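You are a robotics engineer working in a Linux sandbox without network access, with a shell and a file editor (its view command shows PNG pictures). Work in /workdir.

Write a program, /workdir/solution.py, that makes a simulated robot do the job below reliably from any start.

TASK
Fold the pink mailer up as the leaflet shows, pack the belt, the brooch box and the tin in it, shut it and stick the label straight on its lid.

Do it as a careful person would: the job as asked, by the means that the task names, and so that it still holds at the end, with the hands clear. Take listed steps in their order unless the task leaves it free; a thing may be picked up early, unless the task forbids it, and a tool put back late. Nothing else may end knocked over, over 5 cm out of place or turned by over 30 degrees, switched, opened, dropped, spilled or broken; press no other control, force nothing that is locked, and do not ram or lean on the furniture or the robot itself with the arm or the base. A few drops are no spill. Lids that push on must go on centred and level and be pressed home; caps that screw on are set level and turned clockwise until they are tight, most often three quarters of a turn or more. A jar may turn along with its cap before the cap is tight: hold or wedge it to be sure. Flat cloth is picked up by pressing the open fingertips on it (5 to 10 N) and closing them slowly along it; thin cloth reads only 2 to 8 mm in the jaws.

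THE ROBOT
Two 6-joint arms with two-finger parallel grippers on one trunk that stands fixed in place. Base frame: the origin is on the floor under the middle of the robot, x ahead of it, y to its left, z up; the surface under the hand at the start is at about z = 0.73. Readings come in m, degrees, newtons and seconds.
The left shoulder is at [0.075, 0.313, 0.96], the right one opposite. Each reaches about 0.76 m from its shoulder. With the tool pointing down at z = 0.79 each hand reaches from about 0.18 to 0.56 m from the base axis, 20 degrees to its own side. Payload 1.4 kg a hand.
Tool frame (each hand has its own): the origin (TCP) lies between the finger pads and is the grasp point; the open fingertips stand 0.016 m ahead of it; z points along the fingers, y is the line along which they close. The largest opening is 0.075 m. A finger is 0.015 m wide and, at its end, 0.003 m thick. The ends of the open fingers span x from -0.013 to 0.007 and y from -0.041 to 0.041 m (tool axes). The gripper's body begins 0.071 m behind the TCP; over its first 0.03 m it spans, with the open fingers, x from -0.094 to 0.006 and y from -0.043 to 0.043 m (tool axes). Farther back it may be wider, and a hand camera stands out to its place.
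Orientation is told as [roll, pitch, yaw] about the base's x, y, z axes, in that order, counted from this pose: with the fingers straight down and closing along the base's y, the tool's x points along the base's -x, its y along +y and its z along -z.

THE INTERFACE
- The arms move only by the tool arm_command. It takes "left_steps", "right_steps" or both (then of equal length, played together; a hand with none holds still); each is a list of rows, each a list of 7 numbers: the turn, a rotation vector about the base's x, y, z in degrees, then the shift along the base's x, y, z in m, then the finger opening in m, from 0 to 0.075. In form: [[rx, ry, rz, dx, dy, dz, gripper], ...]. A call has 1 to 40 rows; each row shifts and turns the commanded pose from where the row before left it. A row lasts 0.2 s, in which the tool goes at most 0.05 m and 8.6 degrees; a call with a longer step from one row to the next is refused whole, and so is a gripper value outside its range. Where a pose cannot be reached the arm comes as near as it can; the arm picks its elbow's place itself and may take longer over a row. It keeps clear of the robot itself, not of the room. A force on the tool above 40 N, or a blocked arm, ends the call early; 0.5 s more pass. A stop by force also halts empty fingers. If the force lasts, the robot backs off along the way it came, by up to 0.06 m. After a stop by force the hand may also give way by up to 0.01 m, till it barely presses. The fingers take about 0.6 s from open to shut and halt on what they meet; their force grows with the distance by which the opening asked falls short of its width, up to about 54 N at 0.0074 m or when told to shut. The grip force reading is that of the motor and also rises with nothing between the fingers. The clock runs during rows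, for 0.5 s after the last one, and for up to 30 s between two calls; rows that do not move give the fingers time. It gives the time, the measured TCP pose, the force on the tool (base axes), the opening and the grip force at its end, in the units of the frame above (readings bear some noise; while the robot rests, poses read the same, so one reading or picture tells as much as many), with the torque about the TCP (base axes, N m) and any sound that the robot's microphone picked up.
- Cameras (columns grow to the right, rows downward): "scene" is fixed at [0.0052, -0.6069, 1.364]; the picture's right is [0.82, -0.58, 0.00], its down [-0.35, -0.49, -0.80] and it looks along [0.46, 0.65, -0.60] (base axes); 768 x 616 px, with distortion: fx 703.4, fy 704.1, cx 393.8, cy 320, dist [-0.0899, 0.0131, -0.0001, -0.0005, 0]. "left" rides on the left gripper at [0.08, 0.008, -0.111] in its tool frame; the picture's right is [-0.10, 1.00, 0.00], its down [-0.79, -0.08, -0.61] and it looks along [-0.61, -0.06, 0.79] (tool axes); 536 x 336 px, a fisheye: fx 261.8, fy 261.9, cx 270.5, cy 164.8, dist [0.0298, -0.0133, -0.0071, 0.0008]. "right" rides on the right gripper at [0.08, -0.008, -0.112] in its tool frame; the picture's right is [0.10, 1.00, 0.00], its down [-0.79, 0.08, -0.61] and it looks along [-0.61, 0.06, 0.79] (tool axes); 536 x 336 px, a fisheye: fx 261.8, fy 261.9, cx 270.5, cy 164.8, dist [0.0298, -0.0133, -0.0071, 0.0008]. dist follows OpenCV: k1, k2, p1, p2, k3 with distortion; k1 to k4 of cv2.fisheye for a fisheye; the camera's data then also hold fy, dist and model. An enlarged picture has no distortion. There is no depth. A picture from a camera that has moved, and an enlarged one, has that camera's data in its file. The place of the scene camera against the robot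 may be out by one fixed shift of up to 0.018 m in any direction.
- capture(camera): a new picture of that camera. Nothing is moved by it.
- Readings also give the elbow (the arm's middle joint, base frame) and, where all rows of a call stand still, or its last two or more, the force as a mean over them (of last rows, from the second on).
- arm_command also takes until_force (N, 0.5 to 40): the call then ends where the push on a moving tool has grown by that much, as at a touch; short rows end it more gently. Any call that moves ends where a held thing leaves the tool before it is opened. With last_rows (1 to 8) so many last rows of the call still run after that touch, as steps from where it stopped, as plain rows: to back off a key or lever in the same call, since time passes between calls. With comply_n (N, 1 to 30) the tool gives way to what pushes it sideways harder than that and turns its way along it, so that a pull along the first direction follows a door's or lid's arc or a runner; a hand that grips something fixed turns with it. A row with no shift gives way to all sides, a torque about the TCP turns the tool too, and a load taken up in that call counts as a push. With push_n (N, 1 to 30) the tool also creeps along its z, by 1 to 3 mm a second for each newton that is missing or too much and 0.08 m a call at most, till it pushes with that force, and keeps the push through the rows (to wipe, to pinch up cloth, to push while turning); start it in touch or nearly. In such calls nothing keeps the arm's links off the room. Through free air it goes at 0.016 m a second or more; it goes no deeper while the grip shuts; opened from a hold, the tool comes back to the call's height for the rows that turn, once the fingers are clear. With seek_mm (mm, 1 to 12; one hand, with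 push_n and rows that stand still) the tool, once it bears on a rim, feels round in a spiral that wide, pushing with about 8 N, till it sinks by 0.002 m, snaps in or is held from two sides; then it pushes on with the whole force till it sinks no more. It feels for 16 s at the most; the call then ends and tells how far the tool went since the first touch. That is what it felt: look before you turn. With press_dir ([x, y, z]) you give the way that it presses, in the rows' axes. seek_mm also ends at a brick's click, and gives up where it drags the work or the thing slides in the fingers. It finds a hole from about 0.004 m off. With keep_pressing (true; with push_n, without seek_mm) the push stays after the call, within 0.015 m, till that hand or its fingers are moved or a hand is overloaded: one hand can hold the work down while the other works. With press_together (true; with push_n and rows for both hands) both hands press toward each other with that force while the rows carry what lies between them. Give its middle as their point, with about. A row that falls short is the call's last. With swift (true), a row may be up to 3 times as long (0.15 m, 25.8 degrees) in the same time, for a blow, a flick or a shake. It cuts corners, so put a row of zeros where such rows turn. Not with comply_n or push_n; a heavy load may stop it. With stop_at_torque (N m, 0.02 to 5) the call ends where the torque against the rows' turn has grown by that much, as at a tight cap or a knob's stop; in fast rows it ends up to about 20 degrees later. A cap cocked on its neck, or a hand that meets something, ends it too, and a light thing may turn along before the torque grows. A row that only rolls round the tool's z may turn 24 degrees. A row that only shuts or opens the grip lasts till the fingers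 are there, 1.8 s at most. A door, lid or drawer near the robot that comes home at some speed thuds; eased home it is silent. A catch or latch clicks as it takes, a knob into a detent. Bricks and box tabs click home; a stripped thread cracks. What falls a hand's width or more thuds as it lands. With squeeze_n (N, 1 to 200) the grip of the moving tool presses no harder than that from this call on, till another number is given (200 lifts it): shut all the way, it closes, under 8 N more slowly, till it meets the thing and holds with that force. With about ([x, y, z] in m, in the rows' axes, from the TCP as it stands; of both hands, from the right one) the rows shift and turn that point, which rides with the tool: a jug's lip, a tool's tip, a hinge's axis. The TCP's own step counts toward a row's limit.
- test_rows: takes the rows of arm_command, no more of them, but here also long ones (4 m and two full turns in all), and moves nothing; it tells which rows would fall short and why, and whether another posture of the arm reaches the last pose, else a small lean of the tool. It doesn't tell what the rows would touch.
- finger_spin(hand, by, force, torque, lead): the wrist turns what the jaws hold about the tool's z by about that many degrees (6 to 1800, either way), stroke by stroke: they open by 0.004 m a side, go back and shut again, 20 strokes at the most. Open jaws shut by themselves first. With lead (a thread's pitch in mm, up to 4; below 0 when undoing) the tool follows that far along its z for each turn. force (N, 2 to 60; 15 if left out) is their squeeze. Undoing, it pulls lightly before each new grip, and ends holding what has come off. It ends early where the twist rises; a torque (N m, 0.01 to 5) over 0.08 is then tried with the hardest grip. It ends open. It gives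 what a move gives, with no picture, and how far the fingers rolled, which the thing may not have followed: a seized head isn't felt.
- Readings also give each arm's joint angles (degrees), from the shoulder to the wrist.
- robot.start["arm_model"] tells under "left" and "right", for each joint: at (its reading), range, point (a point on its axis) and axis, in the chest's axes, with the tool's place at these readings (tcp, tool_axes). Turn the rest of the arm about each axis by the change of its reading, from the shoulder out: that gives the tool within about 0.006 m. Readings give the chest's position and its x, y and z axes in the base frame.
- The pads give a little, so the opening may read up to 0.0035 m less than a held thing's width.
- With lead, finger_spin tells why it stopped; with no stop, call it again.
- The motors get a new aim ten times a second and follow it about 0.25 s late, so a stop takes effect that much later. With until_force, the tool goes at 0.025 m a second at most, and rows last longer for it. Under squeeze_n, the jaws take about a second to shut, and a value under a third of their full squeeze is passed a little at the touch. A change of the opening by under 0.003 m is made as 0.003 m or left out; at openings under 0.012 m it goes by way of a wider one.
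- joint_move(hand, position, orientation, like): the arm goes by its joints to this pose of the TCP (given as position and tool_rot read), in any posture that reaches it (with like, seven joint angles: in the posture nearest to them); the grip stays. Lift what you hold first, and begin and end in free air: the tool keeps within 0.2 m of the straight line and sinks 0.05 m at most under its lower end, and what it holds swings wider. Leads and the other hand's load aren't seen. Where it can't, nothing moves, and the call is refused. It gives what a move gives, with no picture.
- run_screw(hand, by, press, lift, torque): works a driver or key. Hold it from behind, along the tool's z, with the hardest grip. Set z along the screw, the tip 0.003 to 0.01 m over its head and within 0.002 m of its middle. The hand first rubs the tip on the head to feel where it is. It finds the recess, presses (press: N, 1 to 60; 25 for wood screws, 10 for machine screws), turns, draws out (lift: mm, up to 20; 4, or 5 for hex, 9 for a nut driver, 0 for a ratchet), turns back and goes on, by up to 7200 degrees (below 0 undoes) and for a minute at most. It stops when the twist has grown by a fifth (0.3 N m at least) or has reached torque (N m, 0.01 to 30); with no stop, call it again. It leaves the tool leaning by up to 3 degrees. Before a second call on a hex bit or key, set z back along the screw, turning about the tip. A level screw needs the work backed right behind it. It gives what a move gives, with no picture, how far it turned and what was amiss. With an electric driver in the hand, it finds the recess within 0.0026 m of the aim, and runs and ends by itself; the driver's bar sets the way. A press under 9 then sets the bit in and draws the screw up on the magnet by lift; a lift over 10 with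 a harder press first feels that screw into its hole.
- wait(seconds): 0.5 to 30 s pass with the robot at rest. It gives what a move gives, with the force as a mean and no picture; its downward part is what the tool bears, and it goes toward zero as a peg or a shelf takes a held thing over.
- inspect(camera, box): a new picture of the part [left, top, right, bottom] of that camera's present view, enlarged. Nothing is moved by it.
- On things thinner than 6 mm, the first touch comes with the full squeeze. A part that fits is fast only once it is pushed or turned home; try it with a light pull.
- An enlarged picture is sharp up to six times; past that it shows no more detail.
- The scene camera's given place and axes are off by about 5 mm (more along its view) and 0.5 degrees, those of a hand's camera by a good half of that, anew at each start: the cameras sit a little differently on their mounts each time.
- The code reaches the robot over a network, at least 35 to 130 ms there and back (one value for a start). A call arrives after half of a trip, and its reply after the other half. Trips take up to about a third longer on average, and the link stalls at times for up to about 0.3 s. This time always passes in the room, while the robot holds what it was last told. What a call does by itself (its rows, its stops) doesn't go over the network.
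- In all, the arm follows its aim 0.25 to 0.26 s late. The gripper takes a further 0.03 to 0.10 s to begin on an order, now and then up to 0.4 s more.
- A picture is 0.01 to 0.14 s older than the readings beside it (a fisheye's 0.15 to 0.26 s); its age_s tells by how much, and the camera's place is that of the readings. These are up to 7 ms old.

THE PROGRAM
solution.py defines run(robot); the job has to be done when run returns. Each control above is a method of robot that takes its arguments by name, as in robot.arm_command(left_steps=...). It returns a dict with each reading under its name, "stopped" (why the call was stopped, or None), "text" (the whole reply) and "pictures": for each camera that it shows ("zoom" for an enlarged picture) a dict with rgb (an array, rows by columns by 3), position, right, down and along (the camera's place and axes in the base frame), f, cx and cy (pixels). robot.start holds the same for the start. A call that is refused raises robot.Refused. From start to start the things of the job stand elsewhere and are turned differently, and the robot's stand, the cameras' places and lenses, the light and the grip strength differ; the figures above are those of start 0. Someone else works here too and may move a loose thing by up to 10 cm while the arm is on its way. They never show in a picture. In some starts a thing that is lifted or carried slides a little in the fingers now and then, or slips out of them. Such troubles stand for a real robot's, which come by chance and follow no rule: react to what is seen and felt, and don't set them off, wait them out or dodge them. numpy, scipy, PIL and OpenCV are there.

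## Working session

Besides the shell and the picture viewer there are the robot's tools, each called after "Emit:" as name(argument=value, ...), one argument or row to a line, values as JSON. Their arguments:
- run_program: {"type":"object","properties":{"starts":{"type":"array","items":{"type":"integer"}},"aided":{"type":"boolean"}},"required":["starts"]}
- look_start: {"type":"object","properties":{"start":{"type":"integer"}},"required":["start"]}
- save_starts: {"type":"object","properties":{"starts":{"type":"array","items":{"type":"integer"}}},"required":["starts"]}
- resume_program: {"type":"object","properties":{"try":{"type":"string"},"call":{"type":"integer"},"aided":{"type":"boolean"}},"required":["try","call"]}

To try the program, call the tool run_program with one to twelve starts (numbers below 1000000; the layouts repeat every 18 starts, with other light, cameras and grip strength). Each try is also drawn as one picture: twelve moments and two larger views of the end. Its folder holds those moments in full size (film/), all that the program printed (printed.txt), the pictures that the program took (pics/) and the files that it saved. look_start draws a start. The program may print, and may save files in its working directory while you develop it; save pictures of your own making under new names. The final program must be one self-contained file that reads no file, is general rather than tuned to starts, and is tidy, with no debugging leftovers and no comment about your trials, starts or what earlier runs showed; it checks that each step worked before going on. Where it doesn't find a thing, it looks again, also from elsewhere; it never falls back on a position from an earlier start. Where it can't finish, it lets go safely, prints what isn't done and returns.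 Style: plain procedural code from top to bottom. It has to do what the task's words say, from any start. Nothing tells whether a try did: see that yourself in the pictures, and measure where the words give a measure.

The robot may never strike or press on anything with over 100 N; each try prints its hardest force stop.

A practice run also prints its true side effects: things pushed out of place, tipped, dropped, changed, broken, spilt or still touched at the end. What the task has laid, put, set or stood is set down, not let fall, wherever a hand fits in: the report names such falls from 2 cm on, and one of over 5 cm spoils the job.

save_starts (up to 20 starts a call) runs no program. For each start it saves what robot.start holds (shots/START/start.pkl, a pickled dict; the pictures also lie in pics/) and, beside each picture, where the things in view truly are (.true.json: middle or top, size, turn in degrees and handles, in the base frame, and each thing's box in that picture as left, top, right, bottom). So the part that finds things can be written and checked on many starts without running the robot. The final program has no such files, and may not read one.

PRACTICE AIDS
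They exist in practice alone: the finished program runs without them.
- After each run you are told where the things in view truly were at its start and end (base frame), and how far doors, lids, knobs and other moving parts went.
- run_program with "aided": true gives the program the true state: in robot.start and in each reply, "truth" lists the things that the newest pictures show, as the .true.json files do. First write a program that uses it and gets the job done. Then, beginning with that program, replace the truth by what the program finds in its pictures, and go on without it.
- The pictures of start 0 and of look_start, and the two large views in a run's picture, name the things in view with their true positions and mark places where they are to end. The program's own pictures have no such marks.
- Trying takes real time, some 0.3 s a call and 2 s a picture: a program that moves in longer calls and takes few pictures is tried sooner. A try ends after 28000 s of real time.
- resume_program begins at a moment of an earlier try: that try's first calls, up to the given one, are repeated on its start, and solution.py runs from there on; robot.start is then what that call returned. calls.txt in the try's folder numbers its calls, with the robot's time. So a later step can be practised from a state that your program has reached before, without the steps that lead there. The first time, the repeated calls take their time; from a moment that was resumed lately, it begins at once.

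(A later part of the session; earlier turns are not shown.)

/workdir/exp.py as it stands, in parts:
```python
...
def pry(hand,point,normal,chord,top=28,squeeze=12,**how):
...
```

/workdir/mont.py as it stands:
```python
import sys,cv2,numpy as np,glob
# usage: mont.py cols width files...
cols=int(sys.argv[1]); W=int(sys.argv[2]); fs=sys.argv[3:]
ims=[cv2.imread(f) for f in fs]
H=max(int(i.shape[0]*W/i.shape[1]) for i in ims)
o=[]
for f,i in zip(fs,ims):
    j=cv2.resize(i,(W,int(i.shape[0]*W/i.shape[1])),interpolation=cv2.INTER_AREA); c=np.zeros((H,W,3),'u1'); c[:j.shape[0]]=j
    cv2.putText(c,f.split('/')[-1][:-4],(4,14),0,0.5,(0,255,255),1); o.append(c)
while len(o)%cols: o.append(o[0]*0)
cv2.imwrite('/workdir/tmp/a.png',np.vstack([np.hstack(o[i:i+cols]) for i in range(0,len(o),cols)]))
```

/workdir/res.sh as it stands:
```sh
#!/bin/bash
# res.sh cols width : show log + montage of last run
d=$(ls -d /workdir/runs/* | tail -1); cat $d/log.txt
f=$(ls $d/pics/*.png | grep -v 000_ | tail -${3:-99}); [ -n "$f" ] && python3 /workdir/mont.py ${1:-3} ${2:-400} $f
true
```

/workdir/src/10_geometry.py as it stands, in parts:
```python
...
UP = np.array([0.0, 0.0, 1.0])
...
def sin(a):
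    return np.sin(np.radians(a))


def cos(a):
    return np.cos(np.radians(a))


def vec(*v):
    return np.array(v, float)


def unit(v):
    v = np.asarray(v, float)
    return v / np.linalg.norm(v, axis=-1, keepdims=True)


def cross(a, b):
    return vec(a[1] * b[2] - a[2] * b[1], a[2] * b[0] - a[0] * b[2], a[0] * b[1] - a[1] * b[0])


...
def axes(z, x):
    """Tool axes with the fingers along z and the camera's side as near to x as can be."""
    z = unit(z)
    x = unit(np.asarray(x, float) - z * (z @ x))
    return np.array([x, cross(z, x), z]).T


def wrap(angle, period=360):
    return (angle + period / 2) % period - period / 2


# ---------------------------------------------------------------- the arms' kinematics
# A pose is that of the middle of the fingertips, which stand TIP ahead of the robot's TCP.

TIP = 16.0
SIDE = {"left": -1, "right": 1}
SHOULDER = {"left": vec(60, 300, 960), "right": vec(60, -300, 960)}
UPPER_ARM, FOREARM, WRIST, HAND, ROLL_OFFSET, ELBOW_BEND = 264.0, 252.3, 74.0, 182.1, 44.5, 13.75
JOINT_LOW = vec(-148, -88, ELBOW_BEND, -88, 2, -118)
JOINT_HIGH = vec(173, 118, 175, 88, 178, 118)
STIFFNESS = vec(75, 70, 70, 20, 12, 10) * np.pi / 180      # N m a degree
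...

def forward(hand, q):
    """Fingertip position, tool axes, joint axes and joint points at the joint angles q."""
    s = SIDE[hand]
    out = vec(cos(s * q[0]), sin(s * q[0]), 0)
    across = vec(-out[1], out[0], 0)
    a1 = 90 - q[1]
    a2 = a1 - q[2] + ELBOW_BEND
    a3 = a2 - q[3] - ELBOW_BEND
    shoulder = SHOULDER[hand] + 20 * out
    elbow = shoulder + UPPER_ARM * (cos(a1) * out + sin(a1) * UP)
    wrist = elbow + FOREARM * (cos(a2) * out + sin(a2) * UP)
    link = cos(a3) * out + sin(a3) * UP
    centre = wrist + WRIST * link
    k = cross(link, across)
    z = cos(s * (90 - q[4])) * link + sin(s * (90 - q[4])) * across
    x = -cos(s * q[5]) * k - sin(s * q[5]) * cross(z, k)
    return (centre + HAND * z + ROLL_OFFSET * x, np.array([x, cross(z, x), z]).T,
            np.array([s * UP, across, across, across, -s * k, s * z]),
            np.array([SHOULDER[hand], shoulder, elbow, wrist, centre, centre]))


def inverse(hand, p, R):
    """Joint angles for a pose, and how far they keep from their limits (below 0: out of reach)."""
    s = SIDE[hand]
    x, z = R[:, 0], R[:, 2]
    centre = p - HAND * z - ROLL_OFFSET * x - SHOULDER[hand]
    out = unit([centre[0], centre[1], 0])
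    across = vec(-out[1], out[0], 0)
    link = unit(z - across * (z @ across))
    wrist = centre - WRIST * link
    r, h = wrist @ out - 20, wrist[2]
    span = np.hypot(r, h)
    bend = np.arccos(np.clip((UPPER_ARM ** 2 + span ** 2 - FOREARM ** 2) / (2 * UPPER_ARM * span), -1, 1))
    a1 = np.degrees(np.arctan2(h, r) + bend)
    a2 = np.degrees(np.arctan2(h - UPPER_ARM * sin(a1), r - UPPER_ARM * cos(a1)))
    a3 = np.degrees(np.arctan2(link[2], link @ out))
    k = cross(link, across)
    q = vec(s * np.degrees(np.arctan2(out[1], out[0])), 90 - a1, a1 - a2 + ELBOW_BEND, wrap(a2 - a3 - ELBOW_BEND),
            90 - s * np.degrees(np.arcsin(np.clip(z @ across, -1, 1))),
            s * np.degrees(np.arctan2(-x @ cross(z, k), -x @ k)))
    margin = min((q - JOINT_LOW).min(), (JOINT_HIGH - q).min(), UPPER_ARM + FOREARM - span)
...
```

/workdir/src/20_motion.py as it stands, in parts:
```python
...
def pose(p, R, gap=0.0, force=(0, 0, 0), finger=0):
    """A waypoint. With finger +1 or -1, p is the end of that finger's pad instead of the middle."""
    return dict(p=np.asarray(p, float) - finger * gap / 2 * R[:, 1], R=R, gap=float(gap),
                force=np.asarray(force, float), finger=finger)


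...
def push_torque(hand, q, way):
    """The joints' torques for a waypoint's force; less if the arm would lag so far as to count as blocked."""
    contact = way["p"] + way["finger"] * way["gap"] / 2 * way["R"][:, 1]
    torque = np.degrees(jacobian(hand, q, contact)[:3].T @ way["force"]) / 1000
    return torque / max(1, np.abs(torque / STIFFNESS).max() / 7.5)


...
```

Emit:
resume_program(
  try="031_start13",
  call=140,
  aided=true,
)

```text
start 13: the program ran to its end; ended at 248 s after 66 calls; force stops 0; side effects: none; picture: runs/036_start13/film.png
truly, at the start (base frame, m): pink mailer middle [0.347, -0.066, 0.731], turned -88.0 degrees; belt middle [0.309, 0.276, 0.744], turned -87.0 degrees; pink mailer inside top [0.351, -0.066, 0.733], turned -88.0 degrees; brooch box middle [0.389, 0.281, 0.744], turned -83.0 degrees; tin middle [0.469, 0.285, 0.744], turned -87.0 degrees; label middle [0.414, -0.302, 0.805], turned -121.0 degrees; pink mailer front wall middle [0.263, -0.068, 0.731], turned to 0.0 degrees (shut 90.0, open 0.0); pink mailer back wall middle [0.432, -0.064, 0.731], turned to -0.0 degrees (shut 90.0, open 0.0); pink mailer right outer wall middle [0.35, -0.185, 0.731], turned to -0.0 degrees (shut 90.0, open 0.0); pink mailer right front ear middle [0.267, -0.177, 0.731], turned to -0.0 degrees (shut 90.0, open 0.0); pink mailer left outer wall middle [0.344, 0.053, 0.731], turned to -0.0 degrees (shut 90.0, open 0.0); pink mailer left front ear middle [0.261, 0.041, 0.731], turned to -0.0 degrees (shut 90.0, open 0.0); pink mailer right wall top middle [0.351, -0.219, 0.731], turned to 0.0 degrees (shut 90.0, open 0.0); pink mailer right back ear middle [0.433, -0.172, 0.731], turned to 0.0 degrees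 (shut 90.0, open 0.0); pink mailer left back ear middle [0.427, 0.045, 0.731], turned to 0.0 degrees (shut 90.0, open 0.0); pink mailer left wall top middle [0.343, 0.087, 0.731], turned to 0.0 degrees (shut 90.0, open 0.0)
truly, at the end (base frame, m): pink mailer middle [0.349, -0.067, 0.731], turned -88.0 degrees; belt middle [0.309, 0.276, 0.744], turned -87.0 degrees; pink mailer inside top [0.353, -0.067, 0.733], turned -88.0 degrees; brooch box middle [0.389, 0.281, 0.744], turned -83.0 degrees; tin middle [0.469, 0.285, 0.744], turned -87.0 degrees; label middle [0.414, -0.302, 0.805], turned -121.0 degrees; pink mailer right inner wall middle [0.357, -0.253, 0.732], turned to -0.0 degrees (shut 90.0, open 0.0); order tray middle [0.389, 0.281, 0.736], turned -87.0 degrees; pink mailer right front ear middle [0.295, -0.178, 0.76], turned to -1.0 degrees (shut 90.0, open 0.0); label feeder middle [0.453, -0.326, 0.767], turned -121.0 degrees; pink mailer right wall top middle [0.356, -0.22, 0.732], turned to 0.0 degrees (shut 90.0, open 0.0); pink mailer right outer wall middle [0.354, -0.186, 0.732], turned to 0.1 degrees (shut 90.0, open 0.0); pink mailer left inner wall middle [0.341, 0.119, 0.732], turned to -0.0 degrees (shut 90.0, open 0.0); pink mailer right back ear middle [0.437, -0.172, 0.732], turned to 0.2 degrees (shut 90.0, open 0.0); pink mailer front wall middle [0.291, -0.069, 0.761], turned to 82.2 degrees (shut 90.0, open 0.0); pink mailer left wall top middle [0.343, 0.086, 0.732], turned to -0.0 degrees (shut 90.0, open 0.0)
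truly, parts that move: pink mailer front wall turns from 90 (shut) to 0 (open) degrees: 0 at the start, 0 to 140.3 on the way, 82.2 at the end; pink mailer back wall turns from 90 (shut) to 0 (open) degrees: -0 at the start, -0 to 3.9 on the way, 0 at the end; pink mailer right outer wall turns from 90 (shut) to 0 (open) degrees: -0 at the start, -0 to 0.6 on the way, 0.1 at the end; pink mailer right front ear turns from 90 (shut) to 0 (open) degrees: -0 at the start, -11.2 to -0 on the way, -1 at the end; pink mailer left outer wall turns from 90 (shut) to 0 (open) degrees: -0 at the start, -0 to 0.6 on the way, 0.1 at the end; pink mailer left front ear turns from 90 (shut) to 0 (open) degrees: -0 at the start, -11.2 to -0 on the way, -1 at the end; pink mailer right wall top turns from 90 (shut) to 0 (open) degrees: 0 at the start, 0 to 0 on the way, 0 at the end; pink mailer right back ear turns from 90 (shut) to 0 (open) degrees: 0 at the start, 0 to 0.2 on the way, 0.2 at the end
```

```bash
cd /workdir && ./res.sh 4 400
```

```text
140 ===== 1 s_pryfront
146 settle right 1 [ 0.4  0.8 -0.4]
152 land r aim [  35.  -118.6   -0. ] is [  35.4 -120.2    1.5] M[347 -66 731] -88 t0 
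154 shut 69.2 r aim [  35.  -114.6    0.2] is [  37.5 -116.5    1.4] M[346 -66 731] -89 t0 
157 up 66.9 r aim [  35.  -107.8   28.5] is [  39.3 -111.1   32.2] M[346 -66 731] -89 t0 fw=29
160 sync M[346 -66 732] -89 t0 fw=9
160 ===== 2 s_front
170 press l aim [10.  46.   5.8] is [13.8 43.1  7.6] M[346 -66 731] -89 t0 fw=9
180 settle right 3 [ 0.2  0.4 -1.3]
183 touch r aim [  25.  -110.2    0.9] is [  24.1 -110.1    2.6] M[347 -66 731] -88 t0 fw=8
186 sweep r aim [  25.  -103.4   16.2] is [  24.6 -107.3   15.2] M[348 -66 732] -88 t0 fw=20
189 sweep r aim [ 25.  -81.6  37.1] is [  24.9 -100.6   32.8] M[348 -66 735] -88 t4 bw=4 fw=27 low=1 row=1
192 sweep r aim [ 25.  -43.9  45.1] is [ 28.1 -59.4  38.9] M[349 -67 731] -88 t0 fw=77 low=1 row=1
195 sweep r aim [ 25.  -15.2  23.8] is [ 27.1 -25.   25.9] M[349 -67 731] -88 t0 fw=140 lfe=-9 rfe=-9
197 dwelt r aim [ 25.  -15.2  23.8] is [ 27.  -24.6  25.6] M[349 -67 731] -88 t0 fw=140 lfe=-11 rfe=-11
206 sync M[349 -67 731] -88 t0 fw=82 rfe=-1
206 ===== 3 s_pryback
```

View /workdir/tmp/a.png

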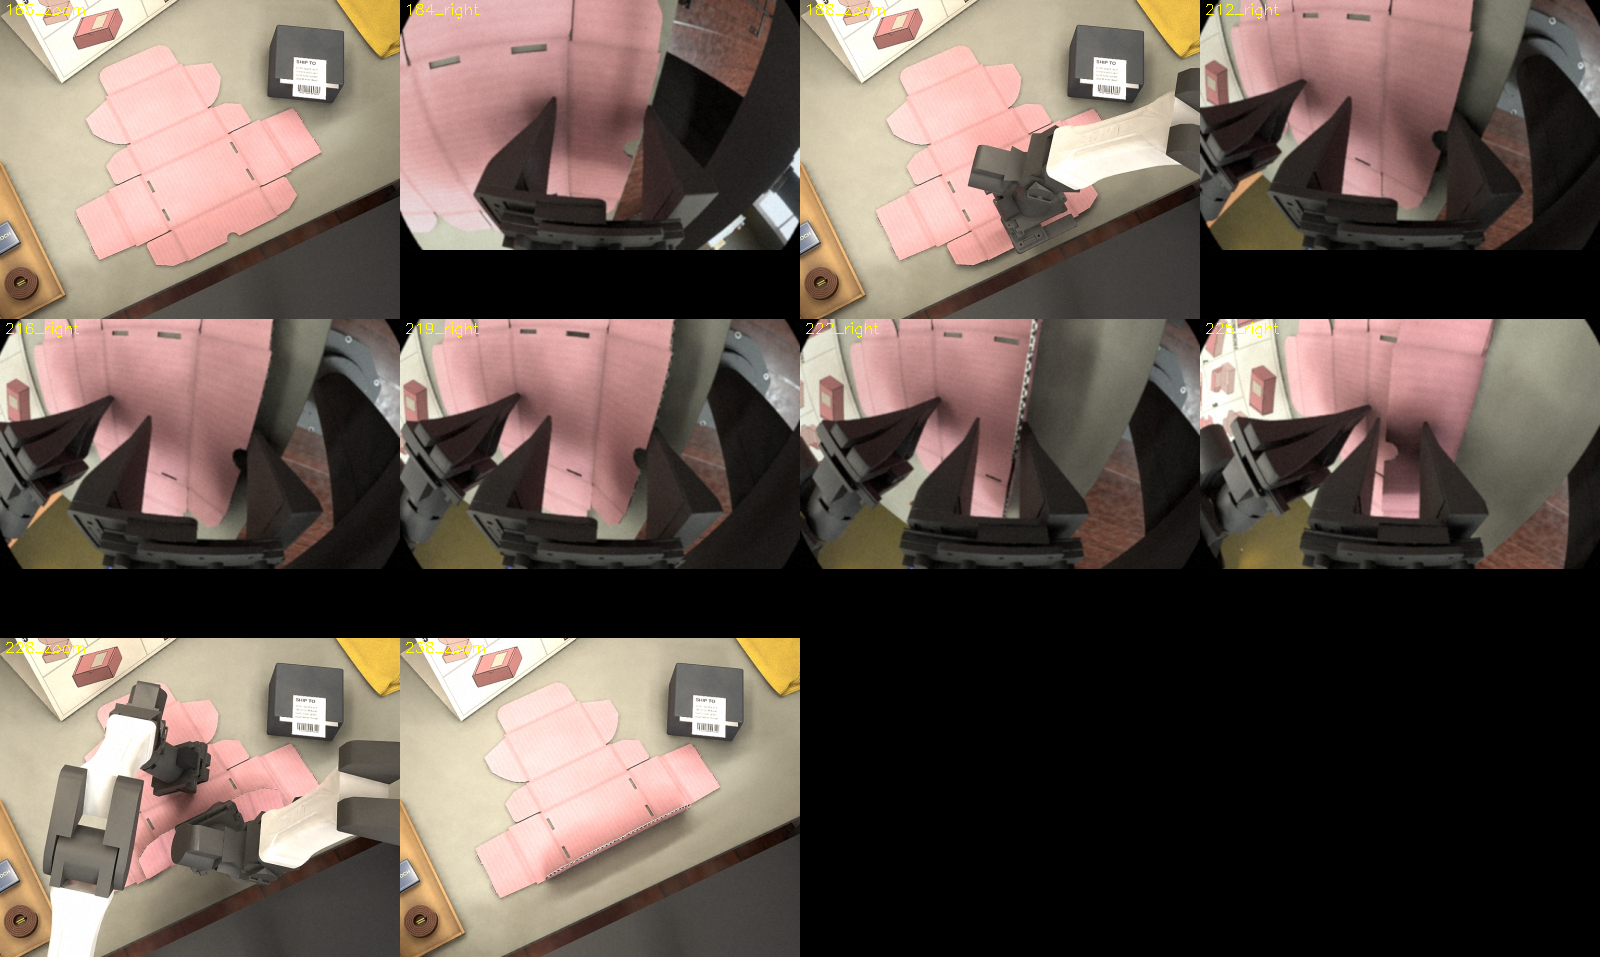

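```bash
cd /workdir
python3 - <<'E'
s=open('src/10_geometry.py').read()
s=s.replace('''def cross(a, b):
    return vec(a[1] * b[2] - a[2] * b[1], a[2] * b[0] - a[0] * b[2], a[0] * b[1] - a[1] * b[0])
''','''def dot(a, b):
    return (a * b).sum(-1, keepdims=True)


def cross(a, b):
    return a[..., [1, 2, 0]] * b[..., [2, 0, 1]] - a[..., [2, 0, 1]] * b[..., [1, 2, 0]]


def angle_of(x, y):
    return np.degrees(np.arctan2(y, x))
''')
s=s.replace('''    x = unit(np.asarray(x, float) - z * (z @ x))
    return np.array([x, cross(z, x), z]).T''','''    x = unit(x - z * dot(z, x))
    return np.stack([x, cross(z, x), z], -1)''')
a=s.index('def forward(hand, q):')
s=s[:a]+'''def forward(hand, q):
    """Fingertip position, tool axes, joint axes and joint points at the joint angles q."""
    s = SIDE[hand]
    q = np.split(q, 6, -1)
    out = cos(s * q[0]) * (1, 0, 0) + sin(s * q[0]) * (0, 1, 0)
    across = cross(UP, out)
    a1 = 90 - q[1]
    a2 = a1 - q[2] + ELBOW_BEND
    a3 = a2 - q[3] - ELBOW_BEND
    shoulder = SHOULDER[hand] + 20 * out
    elbow = shoulder + UPPER_ARM * (cos(a1) * out + sin(a1) * UP)
    wrist = elbow + FOREARM * (cos(a2) * out + sin(a2) * UP)
    link = cos(a3) * out + sin(a3) * UP
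    centre = wrist + WRIST * link
    k = cross(link, across)
    z = cos(s * (90 - q[4])) * link + sin(s * (90 - q[4])) * across
    x = -cos(s * q[5]) * k - sin(s * q[5]) * cross(z, k)
    return (centre + HAND * z + ROLL_OFFSET * x, np.stack([x, cross(z, x), z], -1),
            np.stack([s * UP + 0 * z, across, across, across, -s * k, s * z], -2),
            np.stack([SHOULDER[hand] + 0 * z, shoulder, elbow, wrist, centre, centre], -2))


def inverse(hand, p, R):
    """Joint angles for a pose, and how far they keep from their limits (below 0: out of reach)."""
    s = SIDE[hand]
    x, z = R[..., 0], R[..., 2]
    centre = p - HAND * z - ROLL_OFFSET * x - SHOULDER[hand]
    out = unit(centre * (1, 1, 0))
    across = cross(UP, out)
    link = unit(z - across * dot(z, across))
    wrist = centre - WRIST * link
    r, h = dot(wrist, out) - 20, wrist[..., 2:]
    span = np.hypot(r, h)
    bend = np.arccos(np.clip((UPPER_ARM ** 2 + span ** 2 - FOREARM ** 2) / (2 * UPPER_ARM * span), -1, 1))
    a1 = angle_of(r, h) + np.degrees(bend)
    a2 = angle_of(r - UPPER_ARM * cos(a1), h - UPPER_ARM * sin(a1))
    a3 = angle_of(dot(link, out), link[..., 2:])
    k = cross(link, across)
    q = np.concatenate([s * angle_of(out[..., :1], out[..., 1:2]), 90 - a1, a1 - a2 + ELBOW_BEND,
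                        wrap(a2 - a3 - ELBOW_BEND), 90 - s * angle_of(dot(z, link), dot(z, across)),
                        s * angle_of(-dot(x, k), -dot(x, cross(z, k)))], -1)
    return q, np.concatenate([q - JOINT_LOW, JOINT_HIGH - q, UPPER_ARM + FOREARM - span], -1).min(-1)


def jacobian(hand, q, point=None):
    """Shift (mm) and turn (degrees) of a point on the tool for a degree of each joint."""
    p, _, joint_axes, points = forward(hand, q)
    levers = (p if point is None else point)[..., None, :] - points
    return np.concatenate([np.radians(cross(joint_axes, levers)), joint_axes], -1).swapaxes(-1, -2)


def gravity_torque(hand, q):
    """Rough torque (N m) that the arm's own weight puts on each joint."""
    _, R, joint_axes, points = forward(hand, q)
    centres = (points + np.roll(points, -1, -2)) / 2
    centres[..., 5, :] = points[..., 5, :] + R @ vec(10, 0, 70)
    borne = np.triu(np.ones((6, 6))) * 9.81 * vec(0, 1.2, 1.0, 0.45, 0.35, 0.7)
    levers = borne @ centres - borne.sum(1)[:, None] * points
    return dot(cross(levers, -UP), joint_axes)[..., 0] / 1000
'''
s=s.replace("# A pose is that of the middle of the fingertips, which stand TIP ahead of the robot's TCP.","# A pose is that of the middle of the fingertips, which stand TIP ahead of the robot's TCP.\n# These functions take one pose or an array of them.")
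open('tmp/old_geo.py','w').write(open('src/10_geometry.py').read())
open('src/10_geometry.py','w').write(s)
s=open('src/20_motion.py').read()
s=s.replace("finger * gap / 2 * R[:, 1], R=R","finger * gap / 2 * R[..., 1], R=R")
s=s.replace('''    contact = way["p"] + way["finger"] * way["gap"] / 2 * way["R"][:, 1]
    torque = np.degrees(jacobian(hand, q, contact)[:3].T @ way["force"]) / 1000
    return torque / max(1, np.abs(torque / STIFFNESS).max() / 7.5)''','''    contact = way["p"] + way["finger"] * way["gap"] / 2 * way["R"][..., 1]
    torque = np.degrees(way["force"] @ jacobian(hand, q, contact)[..., :3, :]) / 1000
    return torque / np.maximum(1, np.abs(torque / STIFFNESS).max(-1, keepdims=True) / 7.5)''')
open('src/20_motion.py','w').write(s)
E
cat > tmp/t.py <<'E'
import numpy as np,time
A={};B={}
exec(open('tmp/old_geo.py').read(),A); exec(open('src/10_geometry.py').read(),B)
q=np.random.uniform((-50,0,40,-60,30,-100),(50,60,150,60,150,100),(50,6))
for h in('left','right'):
    for f in('gravity_torque','jacobian'): print(abs(np.array([A[f](h,x) for x in q])-B[f](h,q)).max(),abs(A[f](h,q[0])-B[f](h,q[0])).max())
    p,R=B['forward'](h,q)[:2]; print(abs(A['forward'](h,q[3])[0]-p[3]).max(), abs(np.array([A['inverse'](h,a,b)[0] for a,b in zip(p,R)])-B['inverse'](h,p,R)[0]).max())
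for M in A,B:
    t=time.time()
    for i in range(200): M['forward'](h,q[0]); M['inverse'](h,p[0],R[0])
    print((time.time()-t)/200)
E
python3 tmp/t.py; cat dev/lib.py
```

```text
3.552713678800501e-15 3.552713678800501e-15
0.0 0.0
0.0 4.263256414560601e-14
3.552713678800501e-15 3.552713678800501e-15
0.0 0.0
0.0 4.263256414560601e-14
8.467435836791992e-05
0.00017620205879211425
import glob,sys
exec(''.join(open(f).read() for f in sorted(glob.glob('/workdir/src/*.py'))))
np.set_printoptions(suppress=True,linewidth=200,precision=1)
def note(*a): pass
def show(*a): pass
```

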